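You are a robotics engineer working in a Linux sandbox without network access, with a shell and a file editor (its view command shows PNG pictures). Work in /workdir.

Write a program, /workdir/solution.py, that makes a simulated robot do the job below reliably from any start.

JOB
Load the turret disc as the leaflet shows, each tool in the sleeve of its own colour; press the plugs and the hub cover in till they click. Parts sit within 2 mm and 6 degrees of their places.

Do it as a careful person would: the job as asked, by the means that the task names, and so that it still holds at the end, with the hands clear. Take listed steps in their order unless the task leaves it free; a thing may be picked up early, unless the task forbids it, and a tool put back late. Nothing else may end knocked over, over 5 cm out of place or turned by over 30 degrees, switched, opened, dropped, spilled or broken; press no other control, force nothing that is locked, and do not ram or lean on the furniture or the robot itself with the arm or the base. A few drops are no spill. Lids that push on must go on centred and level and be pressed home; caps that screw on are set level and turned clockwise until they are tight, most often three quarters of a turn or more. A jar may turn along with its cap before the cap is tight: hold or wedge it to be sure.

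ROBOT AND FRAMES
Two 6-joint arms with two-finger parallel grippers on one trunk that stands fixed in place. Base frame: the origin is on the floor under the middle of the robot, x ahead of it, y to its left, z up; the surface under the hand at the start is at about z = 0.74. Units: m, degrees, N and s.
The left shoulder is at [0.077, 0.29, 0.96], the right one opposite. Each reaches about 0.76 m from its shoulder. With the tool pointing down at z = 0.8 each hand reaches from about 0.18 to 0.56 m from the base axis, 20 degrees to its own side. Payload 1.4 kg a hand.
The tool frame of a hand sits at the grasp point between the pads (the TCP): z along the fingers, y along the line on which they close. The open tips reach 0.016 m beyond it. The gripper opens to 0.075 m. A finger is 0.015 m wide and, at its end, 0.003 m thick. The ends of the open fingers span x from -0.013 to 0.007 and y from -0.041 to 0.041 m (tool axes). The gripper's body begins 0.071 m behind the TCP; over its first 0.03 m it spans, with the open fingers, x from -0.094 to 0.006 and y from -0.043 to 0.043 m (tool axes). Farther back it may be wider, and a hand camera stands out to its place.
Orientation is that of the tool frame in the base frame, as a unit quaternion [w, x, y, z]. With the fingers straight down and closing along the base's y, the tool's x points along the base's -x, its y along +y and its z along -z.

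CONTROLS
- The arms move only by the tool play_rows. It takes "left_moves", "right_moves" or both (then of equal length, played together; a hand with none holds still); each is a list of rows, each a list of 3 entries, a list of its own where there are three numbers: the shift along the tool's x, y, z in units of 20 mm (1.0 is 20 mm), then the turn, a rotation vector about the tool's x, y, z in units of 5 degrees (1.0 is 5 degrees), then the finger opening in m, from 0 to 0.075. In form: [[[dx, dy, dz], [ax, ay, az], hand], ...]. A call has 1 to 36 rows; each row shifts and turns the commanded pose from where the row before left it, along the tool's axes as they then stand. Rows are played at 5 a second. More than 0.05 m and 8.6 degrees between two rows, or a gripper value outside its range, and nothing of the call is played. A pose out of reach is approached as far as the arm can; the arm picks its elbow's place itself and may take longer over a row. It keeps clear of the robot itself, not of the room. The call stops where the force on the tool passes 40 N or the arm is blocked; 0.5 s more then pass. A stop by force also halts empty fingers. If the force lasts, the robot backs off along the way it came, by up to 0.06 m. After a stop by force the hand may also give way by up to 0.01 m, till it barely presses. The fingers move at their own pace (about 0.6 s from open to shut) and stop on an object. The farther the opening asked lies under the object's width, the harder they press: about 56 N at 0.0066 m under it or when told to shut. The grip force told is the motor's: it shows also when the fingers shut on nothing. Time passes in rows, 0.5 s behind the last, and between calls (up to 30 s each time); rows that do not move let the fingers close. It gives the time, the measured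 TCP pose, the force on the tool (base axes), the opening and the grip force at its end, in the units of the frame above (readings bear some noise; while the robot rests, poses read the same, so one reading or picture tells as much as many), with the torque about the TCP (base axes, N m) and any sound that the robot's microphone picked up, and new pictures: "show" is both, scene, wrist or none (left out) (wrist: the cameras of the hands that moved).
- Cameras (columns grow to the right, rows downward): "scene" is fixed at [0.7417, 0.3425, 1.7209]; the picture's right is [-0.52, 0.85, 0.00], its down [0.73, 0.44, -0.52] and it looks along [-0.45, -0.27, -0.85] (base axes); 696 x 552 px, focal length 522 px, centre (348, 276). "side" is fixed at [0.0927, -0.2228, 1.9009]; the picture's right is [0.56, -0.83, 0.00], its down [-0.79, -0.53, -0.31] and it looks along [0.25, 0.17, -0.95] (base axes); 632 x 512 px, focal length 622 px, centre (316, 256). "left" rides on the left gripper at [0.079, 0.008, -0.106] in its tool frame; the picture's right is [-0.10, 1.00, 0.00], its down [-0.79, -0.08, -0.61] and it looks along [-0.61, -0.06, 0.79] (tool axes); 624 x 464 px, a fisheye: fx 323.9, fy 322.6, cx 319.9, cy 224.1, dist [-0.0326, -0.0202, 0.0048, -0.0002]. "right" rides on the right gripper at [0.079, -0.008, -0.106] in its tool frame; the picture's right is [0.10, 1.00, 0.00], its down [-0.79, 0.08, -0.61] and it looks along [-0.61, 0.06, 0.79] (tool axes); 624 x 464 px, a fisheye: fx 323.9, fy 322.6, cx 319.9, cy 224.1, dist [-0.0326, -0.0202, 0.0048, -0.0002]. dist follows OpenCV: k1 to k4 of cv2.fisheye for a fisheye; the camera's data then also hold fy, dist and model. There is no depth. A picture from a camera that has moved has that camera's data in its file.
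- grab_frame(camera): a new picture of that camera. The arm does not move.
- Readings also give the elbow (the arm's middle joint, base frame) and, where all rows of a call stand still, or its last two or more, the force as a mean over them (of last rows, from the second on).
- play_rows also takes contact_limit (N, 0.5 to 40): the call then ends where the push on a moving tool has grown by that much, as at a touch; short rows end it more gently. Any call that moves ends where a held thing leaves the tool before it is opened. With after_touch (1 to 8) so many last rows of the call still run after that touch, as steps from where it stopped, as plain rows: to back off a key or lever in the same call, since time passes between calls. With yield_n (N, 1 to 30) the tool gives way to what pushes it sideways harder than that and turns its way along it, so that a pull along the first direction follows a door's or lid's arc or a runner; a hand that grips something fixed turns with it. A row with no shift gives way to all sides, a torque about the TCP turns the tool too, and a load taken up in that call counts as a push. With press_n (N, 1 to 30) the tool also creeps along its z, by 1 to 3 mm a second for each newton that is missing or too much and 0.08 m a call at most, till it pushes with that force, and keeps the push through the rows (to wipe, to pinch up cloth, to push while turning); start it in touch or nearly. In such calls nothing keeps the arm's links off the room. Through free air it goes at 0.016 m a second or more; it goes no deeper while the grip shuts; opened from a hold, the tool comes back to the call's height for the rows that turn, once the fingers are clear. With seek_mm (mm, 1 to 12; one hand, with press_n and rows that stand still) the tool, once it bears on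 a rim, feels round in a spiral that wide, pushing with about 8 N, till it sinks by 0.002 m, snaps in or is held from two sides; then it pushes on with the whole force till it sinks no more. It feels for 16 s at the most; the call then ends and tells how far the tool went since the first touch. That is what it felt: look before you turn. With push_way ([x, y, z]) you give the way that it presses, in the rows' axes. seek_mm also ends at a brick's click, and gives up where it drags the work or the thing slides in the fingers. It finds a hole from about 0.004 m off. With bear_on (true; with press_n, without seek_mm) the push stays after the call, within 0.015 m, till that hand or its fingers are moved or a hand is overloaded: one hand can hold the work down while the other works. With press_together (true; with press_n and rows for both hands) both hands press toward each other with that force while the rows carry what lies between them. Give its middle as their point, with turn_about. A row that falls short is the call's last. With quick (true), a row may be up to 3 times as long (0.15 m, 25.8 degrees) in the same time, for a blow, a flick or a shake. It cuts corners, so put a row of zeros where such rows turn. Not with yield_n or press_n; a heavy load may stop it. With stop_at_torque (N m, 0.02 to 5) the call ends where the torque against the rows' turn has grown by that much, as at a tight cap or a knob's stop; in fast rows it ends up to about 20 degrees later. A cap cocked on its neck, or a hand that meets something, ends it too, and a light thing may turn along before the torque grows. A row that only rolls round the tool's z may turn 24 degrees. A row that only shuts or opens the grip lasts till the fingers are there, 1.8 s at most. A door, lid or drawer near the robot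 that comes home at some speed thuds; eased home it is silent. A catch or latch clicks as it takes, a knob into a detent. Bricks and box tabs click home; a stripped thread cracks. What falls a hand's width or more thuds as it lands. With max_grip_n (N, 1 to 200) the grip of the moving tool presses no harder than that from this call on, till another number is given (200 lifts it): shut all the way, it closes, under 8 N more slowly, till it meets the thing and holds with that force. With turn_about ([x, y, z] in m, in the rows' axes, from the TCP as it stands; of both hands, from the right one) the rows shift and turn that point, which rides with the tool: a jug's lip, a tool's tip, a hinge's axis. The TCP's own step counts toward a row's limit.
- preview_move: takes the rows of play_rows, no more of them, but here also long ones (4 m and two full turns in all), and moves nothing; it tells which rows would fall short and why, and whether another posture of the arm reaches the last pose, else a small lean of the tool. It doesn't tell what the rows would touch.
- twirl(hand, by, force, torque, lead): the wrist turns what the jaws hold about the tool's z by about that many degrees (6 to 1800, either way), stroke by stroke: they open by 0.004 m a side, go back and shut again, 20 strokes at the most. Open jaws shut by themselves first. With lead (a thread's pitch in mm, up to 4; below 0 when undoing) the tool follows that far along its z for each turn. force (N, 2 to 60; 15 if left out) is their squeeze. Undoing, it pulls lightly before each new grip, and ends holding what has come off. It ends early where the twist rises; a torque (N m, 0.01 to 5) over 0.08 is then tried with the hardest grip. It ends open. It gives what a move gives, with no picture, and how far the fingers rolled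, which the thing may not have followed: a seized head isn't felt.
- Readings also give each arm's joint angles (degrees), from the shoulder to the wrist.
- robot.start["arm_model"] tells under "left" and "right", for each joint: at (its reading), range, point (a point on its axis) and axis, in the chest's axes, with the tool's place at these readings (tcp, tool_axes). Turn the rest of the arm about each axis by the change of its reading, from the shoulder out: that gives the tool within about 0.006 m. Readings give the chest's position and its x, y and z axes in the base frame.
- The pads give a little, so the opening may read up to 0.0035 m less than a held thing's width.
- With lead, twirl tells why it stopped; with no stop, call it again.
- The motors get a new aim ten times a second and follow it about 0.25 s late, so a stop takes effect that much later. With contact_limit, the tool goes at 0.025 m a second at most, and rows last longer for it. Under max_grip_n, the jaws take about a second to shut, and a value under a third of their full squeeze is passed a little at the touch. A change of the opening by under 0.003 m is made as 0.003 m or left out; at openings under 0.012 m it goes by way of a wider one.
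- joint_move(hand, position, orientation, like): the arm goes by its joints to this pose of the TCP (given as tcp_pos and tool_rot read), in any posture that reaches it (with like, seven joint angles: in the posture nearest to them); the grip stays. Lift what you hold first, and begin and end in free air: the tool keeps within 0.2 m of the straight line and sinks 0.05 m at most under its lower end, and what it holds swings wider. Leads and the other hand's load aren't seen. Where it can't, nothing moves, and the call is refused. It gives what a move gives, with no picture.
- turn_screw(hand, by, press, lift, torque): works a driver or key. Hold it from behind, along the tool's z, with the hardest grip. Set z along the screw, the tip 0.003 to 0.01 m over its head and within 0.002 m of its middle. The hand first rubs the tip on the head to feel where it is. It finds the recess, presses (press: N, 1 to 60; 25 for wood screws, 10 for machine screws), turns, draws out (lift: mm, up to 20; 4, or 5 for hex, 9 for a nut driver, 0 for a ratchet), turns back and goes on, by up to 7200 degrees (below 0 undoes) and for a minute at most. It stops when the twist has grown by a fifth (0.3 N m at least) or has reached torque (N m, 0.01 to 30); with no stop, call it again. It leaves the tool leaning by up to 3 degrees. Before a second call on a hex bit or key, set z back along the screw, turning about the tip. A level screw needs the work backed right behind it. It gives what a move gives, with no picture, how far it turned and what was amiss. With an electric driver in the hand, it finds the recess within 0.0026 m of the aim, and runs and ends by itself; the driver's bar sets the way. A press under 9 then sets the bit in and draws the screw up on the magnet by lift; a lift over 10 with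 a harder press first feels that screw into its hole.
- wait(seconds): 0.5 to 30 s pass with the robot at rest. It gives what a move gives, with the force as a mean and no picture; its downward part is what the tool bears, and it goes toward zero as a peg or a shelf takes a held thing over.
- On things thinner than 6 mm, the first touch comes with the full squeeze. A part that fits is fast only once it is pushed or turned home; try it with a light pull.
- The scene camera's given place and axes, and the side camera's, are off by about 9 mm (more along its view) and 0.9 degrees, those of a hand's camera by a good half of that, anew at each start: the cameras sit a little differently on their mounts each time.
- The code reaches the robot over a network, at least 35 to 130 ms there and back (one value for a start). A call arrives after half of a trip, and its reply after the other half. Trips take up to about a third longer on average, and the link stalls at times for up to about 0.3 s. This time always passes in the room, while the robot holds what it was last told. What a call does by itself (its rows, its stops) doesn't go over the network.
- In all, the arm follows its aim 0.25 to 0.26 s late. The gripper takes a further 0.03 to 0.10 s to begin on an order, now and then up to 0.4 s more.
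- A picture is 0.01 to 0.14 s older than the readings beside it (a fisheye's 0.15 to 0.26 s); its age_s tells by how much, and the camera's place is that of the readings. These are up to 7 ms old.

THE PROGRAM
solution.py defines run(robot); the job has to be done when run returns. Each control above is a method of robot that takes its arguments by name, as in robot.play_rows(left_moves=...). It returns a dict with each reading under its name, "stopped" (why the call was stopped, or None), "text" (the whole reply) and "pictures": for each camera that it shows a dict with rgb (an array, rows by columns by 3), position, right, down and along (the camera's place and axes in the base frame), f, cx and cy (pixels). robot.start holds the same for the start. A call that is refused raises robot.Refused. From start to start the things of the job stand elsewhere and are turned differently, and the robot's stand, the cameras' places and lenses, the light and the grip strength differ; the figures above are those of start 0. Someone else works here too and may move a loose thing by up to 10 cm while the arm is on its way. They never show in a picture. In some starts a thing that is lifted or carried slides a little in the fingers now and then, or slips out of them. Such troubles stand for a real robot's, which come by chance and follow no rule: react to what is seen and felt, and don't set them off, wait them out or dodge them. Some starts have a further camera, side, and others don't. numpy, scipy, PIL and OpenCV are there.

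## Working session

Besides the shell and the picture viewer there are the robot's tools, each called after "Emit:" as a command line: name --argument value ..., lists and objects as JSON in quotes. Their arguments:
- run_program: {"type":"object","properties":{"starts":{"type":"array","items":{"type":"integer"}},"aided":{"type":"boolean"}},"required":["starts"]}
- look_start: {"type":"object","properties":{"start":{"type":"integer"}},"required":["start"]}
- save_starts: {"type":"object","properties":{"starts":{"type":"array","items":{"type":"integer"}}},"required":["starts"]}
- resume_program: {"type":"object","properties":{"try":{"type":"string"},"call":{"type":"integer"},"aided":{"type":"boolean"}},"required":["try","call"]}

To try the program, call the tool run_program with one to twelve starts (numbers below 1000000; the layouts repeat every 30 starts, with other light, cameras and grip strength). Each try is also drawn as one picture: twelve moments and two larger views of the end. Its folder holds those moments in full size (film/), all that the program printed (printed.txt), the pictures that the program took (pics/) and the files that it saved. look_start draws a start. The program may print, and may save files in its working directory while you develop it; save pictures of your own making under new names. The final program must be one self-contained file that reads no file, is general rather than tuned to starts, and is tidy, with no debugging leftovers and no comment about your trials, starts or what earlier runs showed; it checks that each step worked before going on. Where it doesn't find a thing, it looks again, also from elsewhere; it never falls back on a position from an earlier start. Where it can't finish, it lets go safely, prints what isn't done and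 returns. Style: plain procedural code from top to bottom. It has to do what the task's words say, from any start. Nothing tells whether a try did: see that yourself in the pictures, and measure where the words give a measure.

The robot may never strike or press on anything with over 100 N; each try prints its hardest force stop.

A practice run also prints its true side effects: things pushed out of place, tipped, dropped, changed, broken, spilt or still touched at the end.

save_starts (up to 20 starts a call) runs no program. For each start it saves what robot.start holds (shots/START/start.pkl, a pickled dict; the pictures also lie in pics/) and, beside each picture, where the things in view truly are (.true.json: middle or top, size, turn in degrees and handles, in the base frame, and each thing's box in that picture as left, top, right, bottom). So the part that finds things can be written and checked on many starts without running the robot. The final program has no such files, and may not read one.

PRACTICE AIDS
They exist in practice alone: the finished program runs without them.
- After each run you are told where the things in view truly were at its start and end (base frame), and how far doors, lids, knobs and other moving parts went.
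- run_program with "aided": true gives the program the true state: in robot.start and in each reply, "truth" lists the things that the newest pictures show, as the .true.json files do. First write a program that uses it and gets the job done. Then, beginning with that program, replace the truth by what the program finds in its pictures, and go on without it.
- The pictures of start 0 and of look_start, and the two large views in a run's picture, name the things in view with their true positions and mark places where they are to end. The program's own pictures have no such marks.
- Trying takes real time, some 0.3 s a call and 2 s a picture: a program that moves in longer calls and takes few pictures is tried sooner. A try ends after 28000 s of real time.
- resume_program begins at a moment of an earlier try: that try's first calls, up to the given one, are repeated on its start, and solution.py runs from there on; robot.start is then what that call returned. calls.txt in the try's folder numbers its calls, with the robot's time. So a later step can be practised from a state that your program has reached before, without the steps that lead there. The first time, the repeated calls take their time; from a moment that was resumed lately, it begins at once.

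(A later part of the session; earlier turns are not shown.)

```bash
cd /workdir; cat > /tmp/a.py <<'E'
import json,glob,pickle
for i in range(30):
    T={}
    for f in glob.glob(f'shots/{i}/pics/*.true.json'):
        for t in json.load(open(f))['things']:
            T[(t['name'],tuple(t.get('centre',t.get('top',[]))))]=t
    s=pickle.load(open(f'shots/{i}/start.pkl','rb'))
    print(i,len(T),list(s['pictures']),s['left_tcp_pos'],s['right_tcp_pos'],s['chest position'],s['pictures']['scene']['position'],s['pictures']['scene']['f'])
    if i<4:
        for k in sorted(T): print('   ',{a:b for a,b in T[k].items() if a!='box'})
E
python3 /tmp/a.py
```

```text
0 16 ['scene', 'right', 'left', 'side'] [0.3088, 0.1289, 0.9799] [0.2937, -0.1591, 1.0175] [0.0, -0.0001, 0.96] [0.7417 0.3425 1.7209] 521.5
    {'name': 'bar stop', 'centre': [0.416, -0.183, 0.778], 'size': [0.028, 0.028, 0.076], 'yaw': 165.0, 'tilt': 0, 'foot_top_z': [0.74, 0.816]}
    {'name': 'blanking plug', 'centre': [0.208, -0.139, 0.753], 'size': [0.042, 0.042, 0.027], 'yaw': 153.0, 'tilt': 0, 'foot_top_z': [0.74, 0.767]}
    {'name': 'blue reducing sleeve', 'centre': [0.501, -0.256, 0.758], 'size': [0.032, 0.032, 0.036], 'yaw': -49.0, 'tilt': 0, 'foot_top_z': [0.74, 0.776]}
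    {'name': 'countersink', 'centre': [0.529, -0.085, 0.782], 'size': [0.028, 0.028, 0.084], 'yaw': -177.0, 'tilt': 0, 'foot_top_z': [0.74, 0.824]}
    {'name': 'green reducing sleeve', 'centre': [0.443, -0.5, 0.758], 'size': [0.032, 0.032, 0.036], 'yaw': -2.0, 'tilt': 0, 'foot_top_z': [0.74, 0.776]}
    {'name': 'orange reducing sleeve', 'centre': [0.322, -0.452, 0.758], 'size': [0.032, 0.032, 0.036], 'yaw': 24.0, 'tilt': 0, 'foot_top_z': [0.74, 0.776]}
    {'name': 'reamer', 'centre': [0.44, -0.404, 0.794], 'size': [0.015, 0.015, 0.1], 'yaw': -90.0, 'tilt': 0, 'foot_top_z': [0.744, 0.844]}
    {'name': 'red reducing sleeve', 'centre': [0.309, -0.335, 0.758], 'size': [0.032, 0.032, 0.036], 'yaw': 128.0, 'tilt': 0, 'foot_top_z': [0.74, 0.776]}
    {'name': 'spotting drill', 'centre': [0.44, -0.458, 0.786], 'size': [0.01, 0.01, 0.085], 'yaw': -90.0, 'tilt': 0, 'foot_top_z': [0.744, 0.829]}
    {'name': 'tool holder', 'centre': [0.206, 0.378, 0.775], 'size': [0.044, 0.044, 0.07], 'yaw': 22.0, 'tilt': 0, 'foot_top_z': [0.74, 0.81]}
    {'name': 'tool holder', 'centre': [0.222, 0.148, 0.775], 'size': [0.044, 0.044, 0.07], 'yaw': 26.0, 'tilt': 0, 'foot_top_z': [0.74, 0.81]}
    {'name': 'tool holder', 'centre': [0.239, 0.28, 0.775], 'size': [0.044, 0.044, 0.07], 'yaw': -114.0, 'tilt': 0, 'foot_top_z': [0.74, 0.81]}
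    {'name': 'tool holder', 'centre': [0.303, 0.087, 0.775], 'size': [0.044, 0.044, 0.07], 'yaw': -164.0, 'tilt': 0, 'foot_top_z': [0.74, 0.81]}
    {'name': 'tool holder', 'centre': [0.525, 0.227, 0.775], 'size': [0.044, 0.044, 0.07], 'yaw': 104.0, 'tilt': 0, 'foot_top_z': [0.74, 0.81]}
    {'name': 'twist drill', 'centre': [0.44, -0.296, 0.798], 'size': [0.012, 0.012, 0.108], 'yaw': -90.0, 'tilt': 0, 'foot_top_z': [0.744, 0.851]}
    {'name': 'white reducing sleeve', 'centre': [0.214, -0.251, 0.758], 'size': [0.032, 0.032, 0.036], 'yaw': -145.0, 'tilt': 0, 'foot_top_z': [0.74, 0.776]}
1 16 ['scene', 'right', 'left', 'side'] [0.2864, 0.1719, 1.0309] [0.2736, -0.4446, 0.978] [-0.0, 0.0, 0.9598] [ 0.5018 -0.7438  1.5215] 533.1
    {'name': 'bar stop', 'centre': [0.385, -0.483, 0.778], 'size': [0.028, 0.028, 0.076], 'yaw': 77.0, 'tilt': 0, 'foot_top_z': [0.74, 0.816]}
    {'name': 'blanking plug', 'centre': [0.345, 0.466, 0.753], 'size': [0.042, 0.042, 0.027], 'yaw': -125.0, 'tilt': 0, 'foot_top_z': [0.74, 0.767]}
    {'name': 'blue reducing sleeve', 'centre': [0.559, -0.352, 0.758], 'size': [0.032, 0.032, 0.036], 'yaw': 109.0, 'tilt': 0, 'foot_top_z': [0.74, 0.776]}
    {'name': 'countersink', 'centre': [0.521, 0.153, 0.782], 'size': [0.028, 0.028, 0.084], 'yaw': 103.0, 'tilt': 0, 'foot_top_z': [0.74, 0.824]}
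    {'name': 'green reducing sleeve', 'centre': [0.325, 0.165, 0.758], 'size': [0.032, 0.032, 0.036], 'yaw': -165.0, 'tilt': 0, 'foot_top_z': [0.74, 0.776]}
    {'name': 'orange reducing sleeve', 'centre': [0.381, -0.314, 0.758], 'size': [0.032, 0.032, 0.036], 'yaw': 94.0, 'tilt': 0, 'foot_top_z': [0.74, 0.776]}
    {'name': 'reamer', 'centre': [0.49, -0.304, 0.794], 'size': [0.015, 0.015, 0.1], 'yaw': -90.0, 'tilt': 0, 'foot_top_z': [0.744, 0.844]}
    {'name': 'red reducing sleeve', 'centre': [0.359, -0.254, 0.758], 'size': [0.032, 0.032, 0.036], 'yaw': 81.0, 'tilt': 0, 'foot_top_z': [0.74, 0.776]}
    {'name': 'spotting drill', 'centre': [0.49, -0.358, 0.786], 'size': [0.01, 0.01, 0.085], 'yaw': -90.0, 'tilt': 0, 'foot_top_z': [0.744, 0.829]}
    {'name': 'tool holder', 'centre': [0.248, 0.14, 0.775], 'size': [0.044, 0.044, 0.07], 'yaw': 77.0, 'tilt': 0, 'foot_top_z': [0.74, 0.81]}
    {'name': 'tool holder', 'centre': [0.261, 0.221, 0.775], 'size': [0.044, 0.044, 0.07], 'yaw': 17.0, 'tilt': 0, 'foot_top_z': [0.74, 0.81]}
    {'name': 'tool holder', 'centre': [0.431, 0.51, 0.775], 'size': [0.044, 0.044, 0.07], 'yaw': -86.0, 'tilt': 0, 'foot_top_z': [0.74, 0.81]}
    {'name': 'tool holder', 'centre': [0.576, 0.242, 0.775], 'size': [0.044, 0.044, 0.07], 'yaw': 24.0, 'tilt': 0, 'foot_top_z': [0.74, 0.81]}
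    {'name': 'tool holder', 'centre': [0.66, 0.362, 0.775], 'size': [0.044, 0.044, 0.07], 'yaw': -8.0, 'tilt': 0, 'foot_top_z': [0.74, 0.81]}
    {'name': 'twist drill', 'centre': [0.49, -0.196, 0.798], 'size': [0.012, 0.012, 0.108], 'yaw': -90.0, 'tilt': 0, 'foot_top_z': [0.744, 0.851]}
    {'name': 'white reducing sleeve', 'centre': [0.585, 0.002, 0.758], 'size': [0.032, 0.032, 0.036], 'yaw': 133.0, 'tilt': 0, 'foot_top_z': [0.74, 0.776]}
2 16 ['scene', 'right', 'left', 'side'] [0.2715, 0.0303, 0.9804] [0.329, -0.2188, 0.98] [-0.0001, -0.0001, 0.9601] [0.7766 0.3367 1.6951] 579.3
    {'name': 'bar stop', 'centre': [0.567, -0.312, 0.778], 'size': [0.028, 0.028, 0.076], 'yaw': -114.0, 'tilt': 0, 'foot_top_z': [0.74, 0.816]}
    {'name': 'blanking plug', 'centre': [0.261, 0.318, 0.753], 'size': [0.042, 0.042, 0.027], 'yaw': 0.0, 'tilt': 0, 'foot_top_z': [0.74, 0.767]}
    {'name': 'blue reducing sleeve', 'centre': [0.258, -0.284, 0.758], 'size': [0.032, 0.032, 0.036], 'yaw': 35.0, 'tilt': 0, 'foot_top_z': [0.74, 0.776]}
    {'name': 'countersink', 'centre': [0.544, -0.119, 0.782], 'size': [0.028, 0.028, 0.084], 'yaw': -149.0, 'tilt': 0, 'foot_top_z': [0.74, 0.824]}
    {'name': 'green reducing sleeve', 'centre': [0.373, -0.219, 0.758], 'size': [0.032, 0.032, 0.036], 'yaw': 10.0, 'tilt': 0, 'foot_top_z': [0.74, 0.776]}
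    {'name': 'orange reducing sleeve', 'centre': [0.568, -0.4, 0.758], 'size': [0.032, 0.032, 0.036], 'yaw': -159.0, 'tilt': 0, 'foot_top_z': [0.74, 0.776]}
    {'name': 'reamer', 'centre': [0.49, -0.404, 0.794], 'size': [0.015, 0.015, 0.1], 'yaw': -90.0, 'tilt': 0, 'foot_top_z': [0.744, 0.844]}
    {'name': 'red reducing sleeve', 'centre': [0.323, -0.292, 0.758], 'size': [0.032, 0.032, 0.036], 'yaw': -100.0, 'tilt': 0, 'foot_top_z': [0.74, 0.776]}
    {'name': 'spotting drill', 'centre': [0.49, -0.458, 0.786], 'size': [0.01, 0.01, 0.085], 'yaw': -90.0, 'tilt': 0, 'foot_top_z': [0.744, 0.829]}
    {'name': 'tool holder', 'centre': [0.266, 0.206, 0.775], 'size': [0.044, 0.044, 0.07], 'yaw': 137.0, 'tilt': 0, 'foot_top_z': [0.74, 0.81]}
    {'name': 'tool holder', 'centre': [0.347, 0.217, 0.775], 'size': [0.044, 0.044, 0.07], 'yaw': -19.0, 'tilt': 0, 'foot_top_z': [0.74, 0.81]}
    {'name': 'tool holder', 'centre': [0.349, 0.131, 0.775], 'size': [0.044, 0.044, 0.07], 'yaw': -119.0, 'tilt': 0, 'foot_top_z': [0.74, 0.81]}
    {'name': 'tool holder', 'centre': [0.505, 0.12, 0.781], 'size': [0.044, 0.044, 0.07], 'yaw': 176.0, 'tilt': 0, 'foot_top_z': [0.746, 0.816]}
    {'name': 'tool holder', 'centre': [0.526, 0.385, 0.775], 'size': [0.044, 0.044, 0.07], 'yaw': 64.0, 'tilt': 0, 'foot_top_z': [0.74, 0.81]}
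    {'name': 'twist drill', 'centre': [0.49, -0.296, 0.798], 'size': [0.012, 0.012, 0.108], 'yaw': -90.0, 'tilt': 0, 'foot_top_z': [0.744, 0.851]}
    {'name': 'white reducing sleeve', 'centre': [0.416, -0.542, 0.758], 'size': [0.032, 0.032, 0.036], 'yaw': 113.0, 'tilt': 0, 'foot_top_z': [0.74, 0.776]}
3 16 ['scene', 'right', 'left', 'side'] [0.2983, 0.1514, 0.9803] [0.2844, -0.4297, 0.978] [0.0, 0.0001, 0.96] [-0.151   0.8004  2.3305] 758.3
    {'name': 'bar stop', 'centre': [0.379, -0.373, 0.778], 'size': [0.028, 0.028, 0.076], 'yaw': 11.0, 'tilt': 0, 'foot_top_z': [0.74, 0.816]}
    {'name': 'blanking plug', 'centre': [0.313, 0.332, 0.753], 'size': [0.042, 0.042, 0.027], 'yaw': 9.0, 'tilt': 0, 'foot_top_z': [0.74, 0.767]}
    {'name': 'blue reducing sleeve', 'centre': [0.318, -0.178, 0.758], 'size': [0.032, 0.032, 0.036], 'yaw': 26.0, 'tilt': 0, 'foot_top_z': [0.74, 0.776]}
    {'name': 'countersink', 'centre': [0.645, -0.015, 0.782], 'size': [0.028, 0.028, 0.084], 'yaw': 66.0, 'tilt': 0, 'foot_top_z': [0.74, 0.824]}
    {'name': 'green reducing sleeve', 'centre': [0.601, -0.298, 0.758], 'size': [0.032, 0.032, 0.036], 'yaw': -32.0, 'tilt': 0, 'foot_top_z': [0.74, 0.776]}
    {'name': 'orange reducing sleeve', 'centre': [0.607, -0.138, 0.758], 'size': [0.032, 0.032, 0.036], 'yaw': 49.0, 'tilt': 0, 'foot_top_z': [0.74, 0.776]}
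    {'name': 'reamer', 'centre': [0.54, -0.404, 0.794], 'size': [0.015, 0.015, 0.1], 'yaw': -90.0, 'tilt': 0, 'foot_top_z': [0.744, 0.844]}
    {'name': 'red reducing sleeve', 'centre': [0.48, -0.404, 0.77], 'size': [0.032, 0.032, 0.036], 'yaw': 168.0, 'tilt': 0, 'foot_top_z': [0.752, 0.788]}
    {'name': 'spotting drill', 'centre': [0.54, -0.458, 0.786], 'size': [0.01, 0.01, 0.085], 'yaw': -90.0, 'tilt': 0, 'foot_top_z': [0.744, 0.829]}
    {'name': 'tool holder', 'centre': [0.385, 0.394, 0.775], 'size': [0.044, 0.044, 0.07], 'yaw': 110.0, 'tilt': 0, 'foot_top_z': [0.74, 0.81]}
    {'name': 'tool holder', 'centre': [0.394, 0.135, 0.775], 'size': [0.044, 0.044, 0.07], 'yaw': -57.0, 'tilt': 0, 'foot_top_z': [0.74, 0.81]}
    {'name': 'tool holder', 'centre': [0.461, 0.408, 0.775], 'size': [0.044, 0.044, 0.07], 'yaw': 51.0, 'tilt': 0, 'foot_top_z': [0.74, 0.81]}
    {'name': 'tool holder', 'centre': [0.55, 0.428, 0.775], 'size': [0.044, 0.044, 0.07], 'yaw': -134.0, 'tilt': 0, 'foot_top_z': [0.74, 0.81]}
    {'name': 'tool holder', 'centre': [0.684, 0.208, 0.775], 'size': [0.044, 0.044, 0.07], 'yaw': -60.0, 'tilt': 0, 'foot_top_z': [0.74, 0.81]}
    {'name': 'twist drill', 'centre': [0.54, -0.296, 0.798], 'size': [0.012, 0.012, 0.108], 'yaw': -90.0, 'tilt': 0, 'foot_top_z': [0.744, 0.851]}
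    {'name': 'white reducing sleeve', 'centre': [0.301, -0.337, 0.758], 'size': [0.032, 0.032, 0.036], 'yaw': -165.0, 'tilt': 0, 'foot_top_z': [0.74, 0.776]}
4 16 ['scene', 'right', 'left', 'side'] [0.2848, 0.1735, 1.0236] [0.2811, -0.4329, 0.9779] [0.0002, -0.0002, 0.9601] [0.7331 0.7361 1.4977] 580.5
5 16 ['scene', 'right', 'left', 'side'] [0.2515, 0.1039, 1.0303] [0.2521, -0.4733, 0.9788] [-0.0, -0.0, 0.96] [0.7384 0.6515 1.9959] 701.8
6 16 ['scene', 'right', 'left', 'side'] [0.2301, 0.3236, 0.979] [0.3168, -0.3478, 0.9714] [0.0001, -0.0001, 0.9599] [0.7481 0.6739 1.7671] 554.2
7 16 ['scene', 'right', 'left', 'side'] [0.2997, 0.4015, 0.9777] [0.3191, -0.2319, 0.9801] [-0.0001, -0.0001, 0.9601] [0.7987 0.8063 1.828 ] 756.5
8 16 ['scene', 'right', 'left', 'side'] [0.2529, 0.4735, 0.9792] [0.3118, -0.1178, 0.98] [0.0001, 0.0002, 0.96] [-0.2095 -0.8591  2.279 ] 758.3
9 16 ['scene', 'right', 'left', 'side'] [0.3298, 0.2983, 0.9804] [0.2932, -0.4115, 0.9773] [-0.0002, 0.0002, 0.96] [ 0.7275 -0.6955  1.5751] 467.9
10 16 ['scene', 'right', 'left', 'side'] [0.2298, 0.4941, 1.0289] [0.2858, -0.4254, 0.9771] [-0.0001, 0.0001, 0.96] [0.6957 0.7699 1.5953] 559.1
11 16 ['scene', 'right', 'left', 'side'] [0.3173, 0.0991, 0.9804] [0.2482, -0.4787, 1.0175] [-0.0, 0.0001, 0.9599] [0.6475 0.6397 1.599 ] 581.0
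12 16 ['scene', 'right', 'left', 'side'] [0.297, 0.1505, 0.98] [0.2673, -0.4535, 1.0173] [-0.0002, -0.0, 0.9601] [ 0.6911 -0.5421  1.7234] 478.3
13 16 ['scene', 'right', 'left', 'side'] [0.2642, 0.0703, 1.0199] [0.239, -0.4861, 1.0091] [-0.0, 0.0001, 0.9601] [0.5388 0.6591 1.4676] 530.4
14 16 ['scene', 'right', 'left', 'side'] [0.311, 0.1195, 0.9802] [0.2977, -0.1523, 0.9801] [0.0002, 0.0001, 0.9601] [0.5728 0.7421 1.6076] 513.2
15 16 ['scene', 'right', 'left', 'side'] [0.2706, 0.2873, 0.9801] [0.3045, -0.3869, 0.9759] [-0.0001, -0.0002, 0.9599] [0.6738 0.6768 1.6126] 547.1
16 16 ['scene', 'right', 'left', 'side'] [0.2764, 0.2789, 0.9794] [0.3075, -0.3019, 0.9789] [0.0002, 0.0, 0.9597] [0.6543 0.8308 1.4657] 579.3
17 16 ['scene', 'right', 'left', 'side'] [0.2702, -0.0307, 0.9811] [0.3261, -0.4339, 0.9798] [-0.0, -0.0, 0.9599] [ 0.7012 -0.7594  1.6598] 462.9
18 16 ['scene', 'right', 'left', 'side'] [0.253, 0.0992, 1.0105] [0.2722, -0.4537, 0.9788] [-0.0001, 0.0001, 0.96] [ 0.5879 -0.8868  1.4734] 523.1
19 16 ['scene', 'right', 'left', 'side'] [0.2705, 0.0385, 0.9794] [0.2759, -0.2817, 1.0109] [0.0, -0.0001, 0.9598] [-0.0134 -1.2069  1.7669] 758.3
20 16 ['scene', 'right', 'left', 'side'] [0.2911, 0.1617, 0.9802] [0.2894, -0.4194, 0.975] [-0.0002, 0.0, 0.9601] [0.5172 0.7185 1.6243] 573.0
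21 16 ['scene', 'right', 'left', 'side'] [0.3103, 0.1236, 0.9803] [0.2652, -0.4556, 1.0282] [0.0, -0.0, 0.96] [ 0.5002 -0.8418  1.4304] 528.3
22 16 ['scene', 'right', 'left', 'side'] [0.2811, 0.276, 0.98] [0.3058, -0.3832, 0.9779] [-0.0, 0.0001, 0.96] [0.8083 0.5035 1.6594] 539.5
23 16 ['scene', 'right', 'left', 'side'] [0.2919, 0.1582, 0.9804] [0.2819, -0.4389, 0.9791] [-0.0001, -0.0002, 0.96] [-0.238   0.5109  2.012 ] 758.3
24 16 ['scene', 'right', 'left', 'side'] [0.315, 0.2413, 1.0129] [0.2993, -0.401, 0.9766] [-0.0001, 0.0001, 0.96] [ 0.7727 -0.8536  1.7679] 724.2
25 16 ['scene', 'right', 'left', 'side'] [0.3, 0.1419, 0.9796] [0.2739, -0.4437, 0.9787] [0.0002, 0.0001, 0.96] [ 0.7485 -0.7765  1.5566] 528.7
26 16 ['scene', 'right', 'left', 'side'] [0.3169, 0.2341, 0.9798] [0.2951, -0.4096, 0.9769] [0.0001, -0.0001, 0.9598] [-0.1395  0.6552  1.9828] 713.5
27 16 ['scene', 'right', 'left', 'side'] [0.2513, 0.1055, 1.0294] [0.2736, -0.4494, 0.9783] [0.0, -0.0, 0.9599] [0.748  0.4833 1.7365] 508.5
28 16 ['scene', 'right', 'left', 'side'] [0.3199, 0.2307, 1.016] [0.2912, -0.4173, 0.9766] [-0.0002, -0.0001, 0.9603] [ 0.7881 -0.6495  1.5433] 495.9
29 16 ['scene', 'right', 'left', 'side'] [0.2477, 0.1132, 1.025] [0.2748, -0.4502, 0.9779] [-0.0, -0.0001, 0.96] [0.5639 0.5449 1.6938] 533.9
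```

Emit:
look_start --start 4

```text
time: 0.0
left_tcp_pos: [0.2848, 0.1735, 1.0236]
left_tool_rot: [0.001, 0.0, 1.0, -0.003]
left_force: [0.2, 0.8, -0.1]
left_moment: [-0.02, 0.04, 0.03]
left_width: 0.075
left_gripper_force: 0.0
left_joint angles: [25.0, 5.9, 0.0, 88.4, 85.4, 89.6, 25.0]
left_elbow: [0.1031, 0.28, 1.223]
right_tcp_pos: [0.2811, -0.4329, 0.9779]
right_tool_rot: [0.0, 0.0, 1.0, -0.005]
right_force: [0.2, 0.5, -0.1]
right_moment: [0.01, 0.02, 0.0]
right_width: 0.075
right_gripper_force: 0.0
right_joint angles: [-26.4, 5.0, 0.0, 99.8, 74.9, 90.5, -26.4]
right_elbow: [0.0991, -0.3189, 1.223]
chest position: [0.0002, -0.0002, 0.9601]
chest axes: [[1.0, 0.0004, 0.0], [-0.0004, 1.0, 0.0], [0.0, 0.0, 1.0]]
pictures: runs/003_start4/pics/000_scene.png, runs/003_start4/pics/000_right.png, runs/003_start4/pics/000_left.png, runs/003_start4/pics/000_side.png
```

```bash
cd /workdir; cat > /tmp/a.py <<'E'
import json,glob,pickle
from PIL import Image
for i in range(30):
    T={}
    for f in glob.glob(f'shots/{i}/pics/*.true.json'):
        for t in json.load(open(f))['things']:
            T[(t['name'],tuple(t.get('centre',t.get('top',[]))))]=t
    ab={'tool holder':'H','blanking plug':'P','bar stop':'bs','countersink':'cs','reamer':'rm','spotting drill':'sd','twist drill':'td'}
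    print(i,' '.join('%s(%.2f,%.2f%s%s)'%(ab.get(k[0],k[0][:1] if 'sleeve' in k[0] else k[0]),k[1][0],k[1][1],'' if T[k]['foot_top_z'][0]==0.74 else ',z%.3f'%T[k]['foot_top_z'][0],'' if T[k]['tilt']==0 else ' TILT%d'%T[k]['tilt']) for k in sorted(T)))
for j in range(1,5):
    ims=[Image.open(f'shots/{i}/pics/000_scene.png') for i in range(6*j,6*j+6)]
    W,H=ims[0].size
    o=Image.new('RGB',(W*3,H*2))
    for i,im in enumerate(ims): o.paste(im,((i%3)*W,(i//3)*H))
    o.save(f'v/m{j}.png')
E
python3 /tmp/a.py
```

```text
0 bs(0.42,-0.18) P(0.21,-0.14) b(0.50,-0.26) cs(0.53,-0.09) g(0.44,-0.50) o(0.32,-0.45) rm(0.44,-0.40,z0.744) r(0.31,-0.34) sd(0.44,-0.46,z0.744) H(0.21,0.38) H(0.22,0.15) H(0.24,0.28) H(0.30,0.09) H(0.53,0.23) td(0.44,-0.30,z0.744) w(0.21,-0.25)
1 bs(0.39,-0.48) P(0.34,0.47) b(0.56,-0.35) cs(0.52,0.15) g(0.33,0.17) o(0.38,-0.31) rm(0.49,-0.30,z0.744) r(0.36,-0.25) sd(0.49,-0.36,z0.744) H(0.25,0.14) H(0.26,0.22) H(0.43,0.51) H(0.58,0.24) H(0.66,0.36) td(0.49,-0.20,z0.744) w(0.58,0.00)
2 bs(0.57,-0.31) P(0.26,0.32) b(0.26,-0.28) cs(0.54,-0.12) g(0.37,-0.22) o(0.57,-0.40) rm(0.49,-0.40,z0.744) r(0.32,-0.29) sd(0.49,-0.46,z0.744) H(0.27,0.21) H(0.35,0.22) H(0.35,0.13) H(0.51,0.12,z0.746) H(0.53,0.39) td(0.49,-0.30,z0.744) w(0.42,-0.54)
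3 bs(0.38,-0.37) P(0.31,0.33) b(0.32,-0.18) cs(0.65,-0.01) g(0.60,-0.30) o(0.61,-0.14) rm(0.54,-0.40,z0.744) r(0.48,-0.40,z0.752) sd(0.54,-0.46,z0.744) H(0.39,0.39) H(0.39,0.14) H(0.46,0.41) H(0.55,0.43) H(0.68,0.21) td(0.54,-0.30,z0.744) w(0.30,-0.34)
4 bs(0.40,-0.42) P(0.62,0.13) b(0.31,-0.26) cs(0.43,-0.37) g(0.64,-0.29) o(0.42,-0.22) rm(0.55,-0.39,z0.744) r(0.33,-0.38) sd(0.55,-0.44,z0.744) H(0.33,0.19) H(0.36,0.28) H(0.37,0.05) H(0.39,0.40) H(0.63,0.23) td(0.54,-0.28,z0.744) w(0.56,-0.53)
5 bs(0.24,-0.08) P(0.30,-0.00) b(0.28,-0.25) cs(0.57,-0.58) g(0.55,-0.28) o(0.58,-0.19) rm(0.49,-0.43,z0.744) r(0.57,-0.50) sd(0.49,-0.49,z0.744) H(0.32,0.08) H(0.36,0.38) H(0.55,0.04) H(0.57,0.34) H(0.65,0.15) td(0.49,-0.32,z0.744) w(0.25,-0.32)
6 bs(0.51,-0.28) P(0.19,0.16) b(0.33,-0.09) cs(0.27,-0.11) g(0.32,-0.18) o(0.24,0.01) rm(0.44,-0.25,z0.744) r(0.29,-0.28) sd(0.44,-0.31,z0.744) H(0.23,0.51) H(0.23,0.25) H(0.27,0.59) H(0.44,0.58) H(0.46,0.40,z0.746) td(0.44,-0.15,z0.744) w(0.26,-0.05)
7 bs(0.37,-0.42) P(0.54,0.02) b(0.40,-0.58,z0.730 TILT82) cs(0.62,-0.35) g(0.32,-0.44) o(0.51,-0.60) rm(0.49,-0.45,z0.744) r(0.59,-0.50) sd(0.49,-0.51,z0.744) H(0.29,0.33) H(0.32,0.01) H(0.46,0.12,z0.746) H(0.59,0.17) H(0.61,0.28) td(0.49,-0.35,z0.744) w(0.58,-0.18)
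8 bs(0.20,-0.01) P(0.19,0.06) b(0.29,-0.36) cs(0.49,0.16) g(0.20,-0.10) o(0.49,-0.11) rm(0.43,-0.29,z0.744) r(0.48,-0.26) sd(0.43,-0.34,z0.744) H(0.28,0.47) H(0.42,0.22,z0.746) H(0.46,0.47) H(0.52,0.24) H(0.59,0.32) td(0.43,-0.18,z0.744) w(0.52,-0.18)
9 bs(0.58,-0.08) P(0.34,0.22) b(0.27,-0.11) cs(0.24,-0.20) g(0.58,0.03) o(0.42,-0.48) rm(0.53,-0.40,z0.744) r(0.36,-0.17) sd(0.53,-0.45,z0.744) H(0.31,0.35) H(0.45,0.47) H(0.57,0.22) H(0.59,0.33) H(0.61,0.40) td(0.52,-0.29,z0.744) w(0.56,-0.49)
10 bs(0.32,-0.07) P(0.61,0.34) b(0.36,-0.38) cs(0.24,0.05) g(0.54,-0.15) o(0.39,-0.10) rm(0.50,-0.27,z0.744) r(0.59,0.07) sd(0.50,-0.32,z0.744) H(0.26,0.53) H(0.27,0.16) H(0.32,0.35) H(0.38,0.58) H(0.62,0.43) td(0.49,-0.16,z0.744) w(0.55,-0.03)
11 bs(0.35,-0.27) P(0.35,0.05) b(0.59,-0.40) cs(0.49,-0.18) g(0.30,-0.06) o(0.60,-0.51) rm(0.54,-0.40,z0.744) r(0.33,-0.34) sd(0.54,-0.46,z0.744) H(0.34,0.37) H(0.38,0.16) H(0.40,0.24) H(0.43,0.40) H(0.62,0.14) td(0.54,-0.30,z0.744) w(0.41,-0.27)
12 bs(0.30,-0.06) P(0.30,0.34) b(0.41,-0.43) cs(0.59,-0.23) g(0.33,-0.39) o(0.37,-0.32) rm(0.49,-0.30,z0.744) r(0.55,-0.14) sd(0.49,-0.36,z0.744) H(0.30,0.20) H(0.41,0.28,z0.746) H(0.47,0.49) H(0.57,0.34) H(0.67,0.40) td(0.49,-0.20,z0.744) w(0.56,-0.37)
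13 bs(0.54,-0.16) P(0.21,0.17) b(0.27,-0.24) cs(0.54,-0.24) g(0.21,-0.09) o(0.32,-0.28) rm(0.44,-0.40,z0.744) r(0.31,-0.35) sd(0.44,-0.46,z0.744) H(0.25,0.32) H(0.37,0.24,z0.746) H(0.52,0.12) H(0.54,0.34) H(0.62,0.23) td(0.44,-0.30,z0.744) w(0.54,-0.35)
14 bs(0.63,-0.30) P(0.25,0.41) b(0.26,-0.26) cs(0.45,-0.07) g(0.41,-0.45) o(0.35,-0.31) rm(0.45,-0.30,z0.744) r(0.53,-0.10) sd(0.45,-0.35,z0.744) H(0.26,0.23) H(0.28,0.32) H(0.37,0.29,z0.746) H(0.45,0.29,z0.746) H(0.54,0.31) td(0.45,-0.19,z0.744) w(0.28,-0.31)
15 bs(0.51,0.04) P(0.21,0.27) b(0.30,-0.11) cs(0.57,-0.42) g(0.52,0.09) o(0.49,-0.13) rm(0.47,-0.29,z0.744) r(0.54,-0.08) sd(0.47,-0.34,z0.744) H(0.25,0.46) H(0.26,0.35) H(0.35,0.30,z0.746) H(0.52,0.22) H(0.52,0.29) td(0.46,-0.18,z0.744) w(0.30,-0.37)
16 bs(0.55,-0.12) P(0.28,0.28) b(0.30,-0.27) cs(0.20,0.05) g(0.39,-0.40) o(0.50,-0.06) rm(0.41,-0.23,z0.744) r(0.46,-0.28) sd(0.41,-0.28,z0.744) H(0.20,0.25) H(0.21,0.43) H(0.26,0.50) H(0.39,0.56) H(0.55,0.35) td(0.42,-0.12,z0.744) w(0.31,-0.17)
17 bs(0.57,-0.40) P(0.61,-0.27) b(0.31,-0.47) cs(0.45,-0.34) g(0.55,-0.59) o(0.51,-0.67) rm(0.47,-0.57,z0.744) r(0.25,-0.48) sd(0.47,-0.62,z0.744) H(0.27,-0.11) H(0.28,0.20) H(0.32,0.08) H(0.40,0.26) H(0.65,0.14) td(0.48,-0.46,z0.744) w(0.36,-0.58)
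18 bs(0.41,-0.41) P(0.37,0.43) b(0.31,-0.23) cs(0.34,-0.01) g(0.57,-0.18) o(0.55,-0.55) rm(0.57,-0.41,z0.744) r(0.33,-0.11) sd(0.57,-0.47,z0.744) H(0.31,0.21) H(0.31,0.05) H(0.39,0.22) H(0.47,0.24,z0.746) H(0.64,0.27) td(0.57,-0.31,z0.744) w(0.62,-0.45)
19 bs(0.56,-0.22) P(0.25,-0.05) b(0.37,-0.37) cs(0.49,-0.07) g(0.26,-0.45) o(0.28,-0.33) rm(0.49,-0.55,z0.744) r(0.56,-0.50) sd(0.49,-0.61,z0.744) H(0.25,0.13) H(0.32,-0.01) H(0.34,0.22) H(0.35,0.10) H(0.67,0.08) td(0.49,-0.45,z0.744) w(0.50,-0.69)
20 bs(0.61,0.18) P(0.32,0.27) b(0.41,-0.23) cs(0.36,-0.29) g(0.59,-0.19) o(0.60,-0.34) rm(0.52,-0.26,z0.744) r(0.56,-0.44) sd(0.52,-0.31,z0.744) H(0.31,0.37) H(0.35,0.45) H(0.39,0.26) H(0.64,0.40) H(0.66,0.32) td(0.52,-0.15,z0.744) w(0.30,-0.22)
21 bs(0.57,-0.16) P(0.30,0.13) b(0.33,-0.19) cs(0.41,-0.39) g(0.61,-0.32) o(0.63,-0.25) rm(0.54,-0.40,z0.744) r(0.38,-0.48) sd(0.54,-0.46,z0.744) H(0.36,0.05) H(0.46,0.42) H(0.53,0.44) H(0.62,0.16) H(0.69,0.36) td(0.54,-0.30,z0.744) w(0.63,-0.41)
22 bs(0.27,-0.04) P(0.32,0.22) b(0.57,-0.01) cs(0.24,0.14) g(0.44,-0.16) o(0.31,-0.31) rm(0.55,-0.29,z0.744) r(0.45,-0.25) sd(0.55,-0.34,z0.744) H(0.27,0.39) H(0.29,0.29) H(0.36,0.30) H(0.46,0.56) H(0.61,0.47) td(0.55,-0.18,z0.744) w(0.37,-0.28)
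23 bs(0.54,-0.08) P(0.29,-0.07) b(0.54,-0.46) cs(0.32,-0.42) g(0.43,-0.14) o(0.54,-0.28) rm(0.49,-0.35,z0.744) r(0.31,-0.15) sd(0.49,-0.41,z0.744) H(0.25,0.24) H(0.31,0.38) H(0.33,0.25) H(0.42,0.48) H(0.56,0.49) td(0.49,-0.25,z0.744) w(0.30,-0.35)
24 bs(0.64,-0.01) P(0.72,0.41) b(0.41,-0.29) cs(0.36,-0.13) g(0.62,0.15) o(0.34,-0.20) rm(0.55,-0.29,z0.744) r(0.59,-0.25) sd(0.55,-0.35,z0.744) H(0.33,0.49) H(0.33,0.37) H(0.41,0.30) H(0.53,0.59) H(0.55,0.32,z0.746) td(0.56,-0.19,z0.744) w(0.40,-0.21)
25 bs(0.35,-0.29) P(0.28,-0.01) b(0.54,-0.17) cs(0.28,-0.38) g(0.56,-0.43) o(0.26,-0.27) rm(0.50,-0.41,z0.744) r(0.45,-0.53) sd(0.50,-0.47,z0.744) H(0.31,0.37) H(0.33,0.21) H(0.42,0.42) H(0.57,0.15) H(0.62,0.25) td(0.50,-0.30,z0.744) w(0.35,-0.47)
26 bs(0.64,-0.25) P(0.64,0.31) b(0.45,-0.44) cs(0.31,-0.01) g(0.52,-0.10) o(0.53,-0.41) rm(0.54,-0.30,z0.744) r(0.62,-0.18) sd(0.54,-0.36,z0.744) H(0.33,0.35) H(0.35,0.20) H(0.41,0.53) H(0.55,0.27,z0.746) H(0.74,0.45) td(0.54,-0.20,z0.744) w(0.61,-0.41)
27 bs(0.32,-0.18) P(0.25,0.13) b(0.51,-0.39) cs(0.30,-0.31) g(0.33,0.16) o(0.58,-0.07) rm(0.47,-0.30,z0.744) r(0.26,-0.24) sd(0.47,-0.36,z0.744) H(0.30,0.43) H(0.35,0.23) H(0.42,0.34,z0.746) H(0.53,0.51) H(0.64,0.35) td(0.47,-0.20,z0.744) w(0.25,-0.08)
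28 bs(0.30,-0.13) P(0.26,0.25) b(0.24,-0.23) cs(0.23,0.04) g(0.54,-0.46) o(0.57,-0.30) rm(0.44,-0.33,z0.744) r(0.52,-0.14) sd(0.43,-0.39,z0.744) H(0.25,0.34) H(0.34,0.40) H(0.45,0.46) H(0.57,0.07) H(0.66,0.29) td(0.44,-0.22,z0.744) w(0.54,-0.21)
29 bs(0.35,-0.46) P(0.59,0.13) b(0.29,-0.30) cs(0.46,-0.14) g(0.55,-0.40) o(0.53,-0.20) rm(0.49,-0.35,z0.744) r(0.52,-0.13) sd(0.49,-0.41,z0.744) H(0.29,0.15) H(0.32,0.22) H(0.38,0.47) H(0.42,0.36,z0.746) H(0.50,0.22,z0.746) td(0.49,-0.25,z0.744) w(0.35,-0.34)
```

View /workdir/runs/003_start4/pics/000_scene.png

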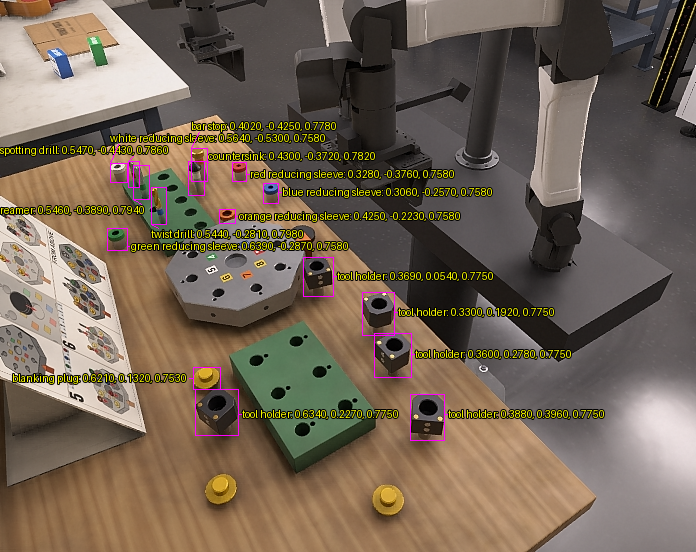

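View /workdir/v/m1.png

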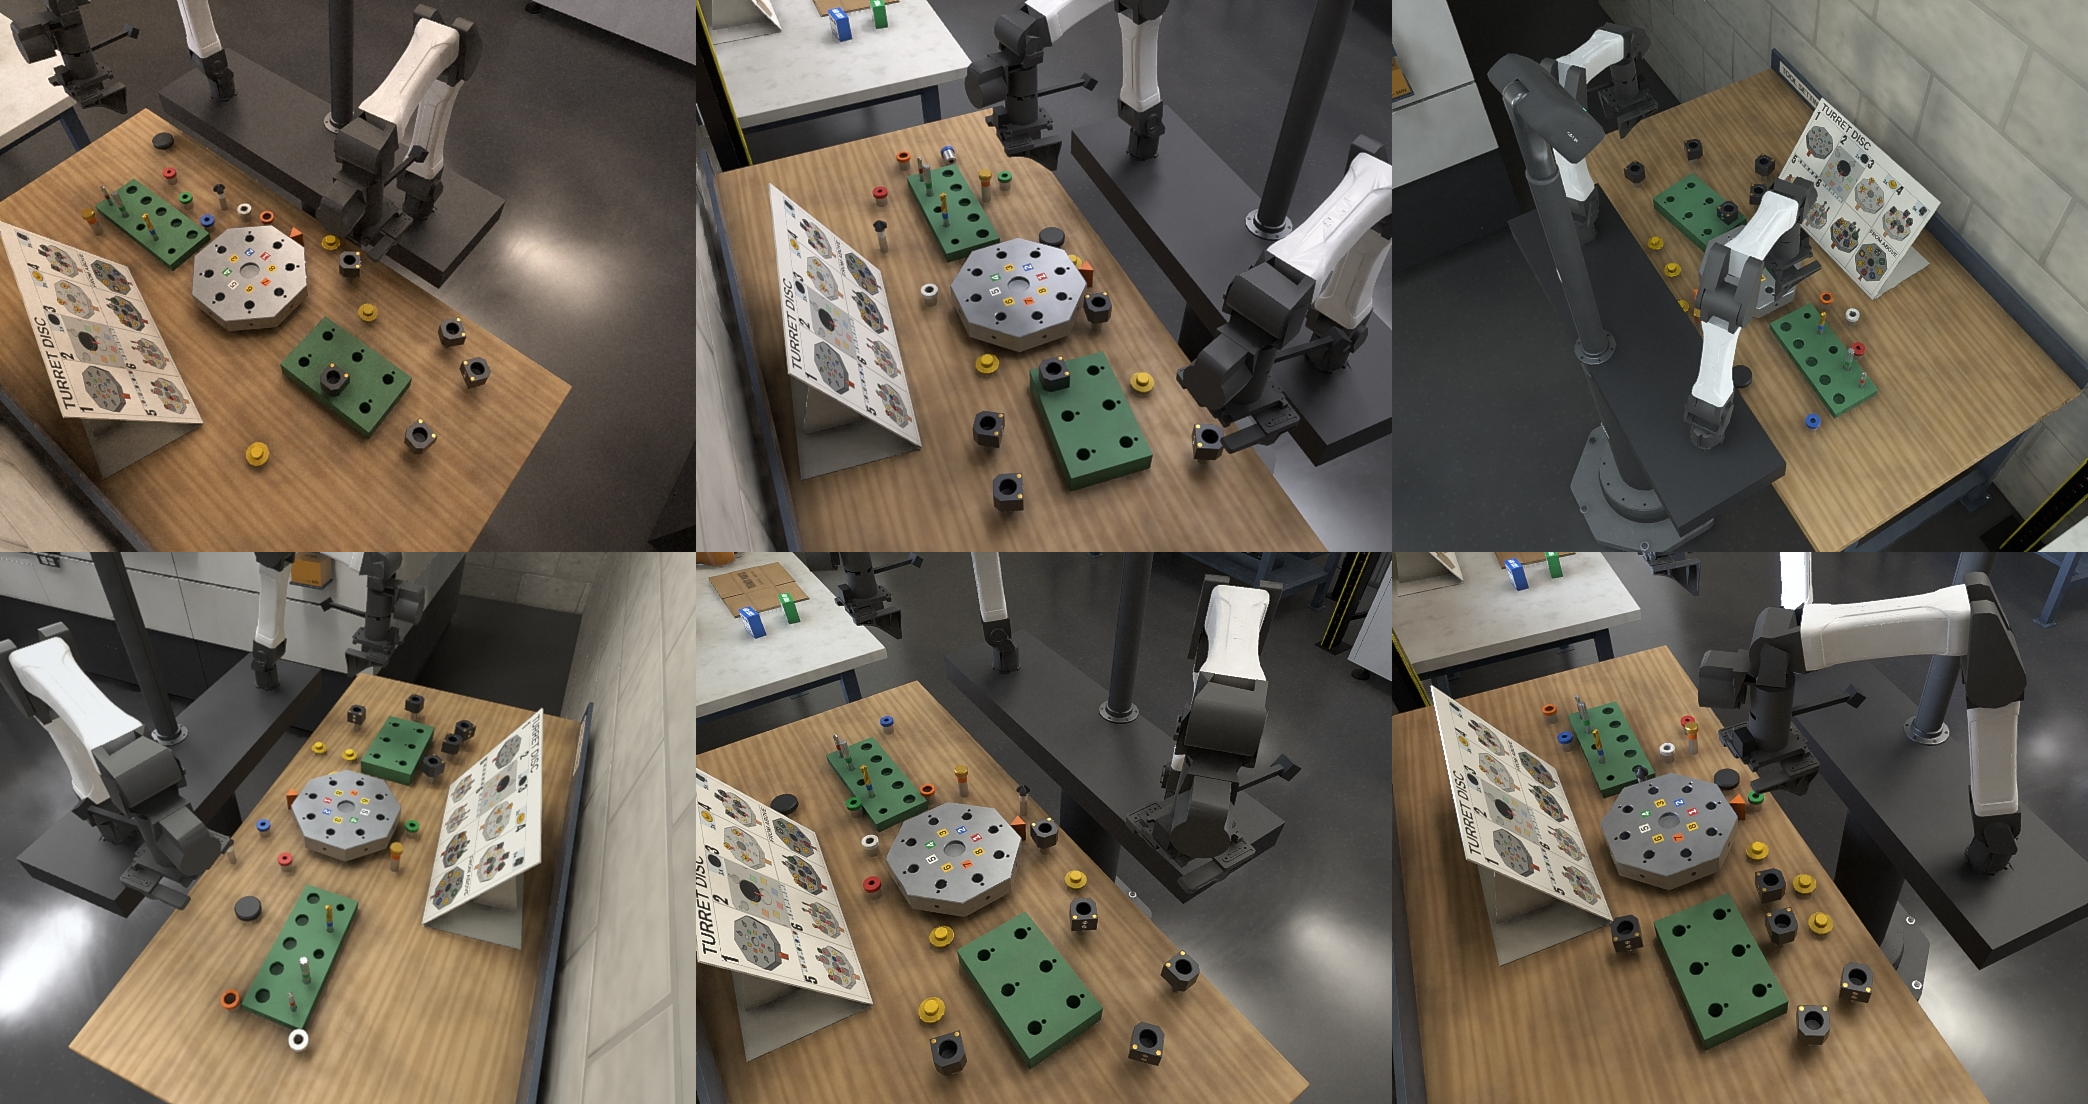

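```bash
cd /workdir; cat > solution.py <<'E'
import numpy as np, os, sys, time, pickle
from scipy.spatial.transform import Rotation as Rot
def R_of(q): return Rot.from_quat([q[1],q[2],q[3],q[0]]).as_matrix()
DOWN=np.diag([-1.,1.,-1.])
def Rz(d): return Rot.from_euler('z',d,degrees=True).as_matrix()
def Ry(d): return Rot.from_euler('y',d,degrees=True).as_matrix()
def rows_to(p0,R0,p1,R1,w,step=0.03,ang=7):
    rv=Rot.from_matrix(R0.T@R1).as_rotvec()
    n=int(max(1,np.ceil(np.linalg.norm(p1-p0)/step),np.ceil(np.degrees(np.linalg.norm(rv))/ang)))
    rows=[];R=R0
    for i in range(n):
        rows.append([list(R.T@(p1-p0)/n/0.02),list(np.degrees(rv)/n/5),w]); R=R@Rot.from_rotvec(rv/n).as_matrix()
    return rows
def run(robot):
    print(os.getcwd(), os.listdir('.'), sys.version, os.path.exists('/workdir/shots'), os.cpu_count())
    print([a for a in dir(robot) if not a.startswith('_')])
    s=robot.start
    print(s.get('truth'))
    cmd={h:(np.array(s[h+'_tcp_pos']),R_of(s[h+'_tool_rot'])) for h in('left','right')}
    def go(h,p,R,w=0.075,show='wrist'):
        t=time.time()
        rows=rows_to(*cmd[h],np.array(p),R,w)
        r=robot.play_rows(**{h+'_moves':rows+[[[0,0,0],[0,0,0],w]]*2},show=show)
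        cmd[h]=(np.array(p),R)
        print(h,p,'err',np.round((np.array(r[h+'_tcp_pos'])-p)*1000,1),np.round(np.degrees(Rot.from_matrix(R_of(r[h+'_tool_rot'])@R.T).as_rotvec()),2),r[h+'_force'],r['stopped'],r['time'],round(time.time()-t,2))
        return r
    r=go('left',[0.3,0.35,0.98],DOWN)
    print(r['text']); print(r.keys())
    go('right',[0.36,-0.05,0.90],DOWN)
    go('right',[0.36,-0.05,0.86],DOWN)
    go('right',[0.36,-0.05,0.86],DOWN,0.02)
    go('right',[0.36,-0.05,0.86],DOWN,0.0)
    go('right',[0.46,-0.05,0.93],DOWN,0.075)
    go('right',[0.46,-0.05,0.98],Rz(0)@Ry(-30)@DOWN,0.075)
    go('right',[0.46,0.05,0.98],Rz(0)@Ry(-30)@DOWN,0.075)
    go('right',[0.40,-0.2,0.95],DOWN,0.075)
    go('right',[0.40,-0.35,0.90],DOWN,0.075)
    go('right',[0.30,-0.335,0.83],DOWN,0.075)
    go('right',[0.25,-0.335,0.83],DOWN,0.075)
    go('left',[0.24,0.28,0.86],DOWN,0.075)
    go('left',[0.3,0.087,0.86],DOWN,0.075)
    go('left',[0.45,0.227,0.86],DOWN,0.075)
    r=go('left',[0.52,0.227,0.86],DOWN,0.075,'both')
    print(r.get('truth'))
E
```

```text
(no output)
```

Emit:
run_program --starts '[0]' --aided true

```text
start 0: the program ran to its end; ended at 32 s after 16 calls; force stops 0; side effects: none; picture: runs/004_start0/film.png
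truly, at the start (base frame, m): tool holder middle [0.206, 0.378, 0.775], turned 22.0 degrees; red reducing sleeve middle [0.309, -0.335, 0.758], turned 128.0 degrees; spotting drill middle [0.44, -0.458, 0.786], turned -90.0 degrees; tool holder middle [0.303, 0.087, 0.775], turned -164.0 degrees; blue reducing sleeve middle [0.501, -0.256, 0.758], turned -49.0 degrees; twist drill middle [0.44, -0.296, 0.798], turned -90.0 degrees; tool holder middle [0.222, 0.148, 0.775], turned 26.0 degrees; green reducing sleeve middle [0.443, -0.5, 0.758], turned -2.0 degrees; reamer middle [0.44, -0.404, 0.794], turned -90.0 degrees; tool holder middle [0.239, 0.28, 0.775], turned -114.0 degrees; white reducing sleeve middle [0.214, -0.251, 0.758], turned -145.0 degrees; countersink middle [0.529, -0.085, 0.782], turned -177.0 degrees; tool holder middle [0.525, 0.227, 0.775], turned 104.0 degrees; orange reducing sleeve middle [0.322, -0.452, 0.758], turned 24.0 degrees; bar stop middle [0.416, -0.183, 0.778], turned 165.0 degrees; blanking plug middle [0.208, -0.139, 0.753], turned 153.0 degrees
truly, at the end (base frame, m): tool holder middle [0.206, 0.378, 0.775], turned 22.0 degrees; red reducing sleeve middle [0.309, -0.335, 0.758], turned 128.0 degrees; spotting drill middle [0.44, -0.458, 0.786], turned -90.0 degrees; tool holder middle [0.303, 0.087, 0.775], turned -164.0 degrees; blue reducing sleeve middle [0.501, -0.256, 0.758], turned -49.0 degrees; twist drill middle [0.44, -0.296, 0.798], turned -90.0 degrees; tool holder middle [0.222, 0.148, 0.775], turned 26.0 degrees; green reducing sleeve middle [0.443, -0.5, 0.758], turned -2.0 degrees; reamer middle [0.44, -0.404, 0.794], turned -90.0 degrees; tool holder middle [0.239, 0.28, 0.775], turned -114.0 degrees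; white reducing sleeve middle [0.214, -0.251, 0.758], turned -145.0 degrees; countersink middle [0.529, -0.085, 0.782], turned -177.0 degrees; tool holder middle [0.525, 0.227, 0.775], turned 104.0 degrees; orange reducing sleeve middle [0.322, -0.452, 0.758], turned 24.0 degrees; bar stop middle [0.416, -0.183, 0.778], turned 165.0 degrees; blanking plug middle [0.208, -0.139, 0.753], turned 153.0 degrees
 err [ 2.  -2.4 -0.7] [ 0.   -0.11 -0.11] [-2.9, 0.1, 0.2] None 29.9 1.61
left [0.52, 0.227, 0.86] err [ 2.3 -2.4  2.8] [ 0.   -0.23 -0.23] [6.6, -1.0, 2.0] None 31.5 1.59
[{'name': 'tool holder', 'centre': [0.206, 0.378, 0.775], 'size': [0.044, 0.044, 0.07], 'yaw': 22.0, 'tilt': 0, 'foot_top_z': [0.74, 0.81]}, {'name': 'red reducing sleeve', 'centre': [0.309, -0.335, 0.758], 'size': [0.032, 0.032, 0.036], 'yaw': 128.0, 'tilt': 0, 'foot_top_z': [0.74, 0.776]}, {'name': 'spotting drill', 'centre': [0.44, -0.458, 0.786], 'size': [0.01, 0.01, 0.085], 'yaw': -90.0, 'tilt': 0, 'foot_top_z': [0.744, 0.829]}, {'name': 'tool holder', 'centre': [0.303, 0.087, 0.775], 'size': [0.044, 0.044, 0.07], 'yaw': -164.0, 'tilt': 0, 'foot_top_z': [0.74, 0.81]}, {'name': 'blue reducing sleeve', 'centre': [0.501, -0.256, 0.758], 'size': [0.032, 0.032, 0.036], 'yaw': -49.0, 'tilt': 0, 'foot_top_z': [0.74, 0.776]}, {'name': 'twist drill', 'centre': [0.44, -0.296, 0.798], 'size': [0.012, 0.012, 0.108], 'yaw': -90.0, 'tilt': 0, 'foot_top_z': [0.744, 0.851]}, {'name': 'tool holder', 'centre': [0.222, 0.148, 0.775], 'size': [0.044, 0.044, 0.07], 'yaw': 26.0, 'tilt': 0, 'foot_top_z': [0.74, 0.81]}, {'name': 'green reducing sleeve', 'centre': [0.443, -0.5, 0.758], 'size': [0.032, 0.032, 0.036], 'yaw': -2.0, 'tilt': 0, 'foot_top_z': [0.74, 0.776]}, {'name': 'reamer', 'centre': [0.44, -0.404, 0.794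], 'size': [0.015, 0.015, 0.1], 'yaw': -90.0, 'tilt': 0, 'foot_top_z': [0.744, 0.844]}, {'name': 'tool holder', 'centre': [0.239, 0.28, 0.775], 'size': [0.044, 0.044, 0.07], 'yaw': -114.0, 'tilt': 0, 'foot_top_z': [0.74, 0.81]}, {'name': 'white reducing sleeve', 'centre': [0.214, -0.251, 0.758], 'size': [0.032, 0.032, 0.036], 'yaw': -145.0, 'tilt': 0, 'foot_top_z': [0.74, 0.776]}, {'name': 'countersink', 'centre': [0.529, -0.085, 0.782], 'size': [0.028, 0.028, 0.084], 'yaw': -177.0, 'tilt': 0, 'foot_top_z': [0.74, 0.824]}, {'name': 'tool holder', 'centre': [0.525, 0.227, 0.775], 'size': [0.044, 0.044, 0.07], 'yaw': 104.0, 'tilt': 0, 'foot_top_z': [0.74, 0.81]}, {'name': 'orange reducing sleeve', 'centre': [0.322, -0.452, 0.758], 'size': [0.032, 0.032, 0.036], 'yaw': 24.0, 'tilt': 0, 'foot_top_z': [0.74, 0.776]}, {'name': 'bar stop', 'centre': [0.416, -0.183, 0.778], 'size': [0.028, 0.028, 0.076], 'yaw': 165.0, 'tilt': 0, 'foot_top_z': [0.74, 0.816]}, {'name': 'blanking plug', 'centre': [0.208, -0.139, 0.753], 'size': [0.042, 0.042, 0.027], 'yaw': 153.0, 'tilt': 0, 'foot_top_z': [0.74, 0.767]}]
```

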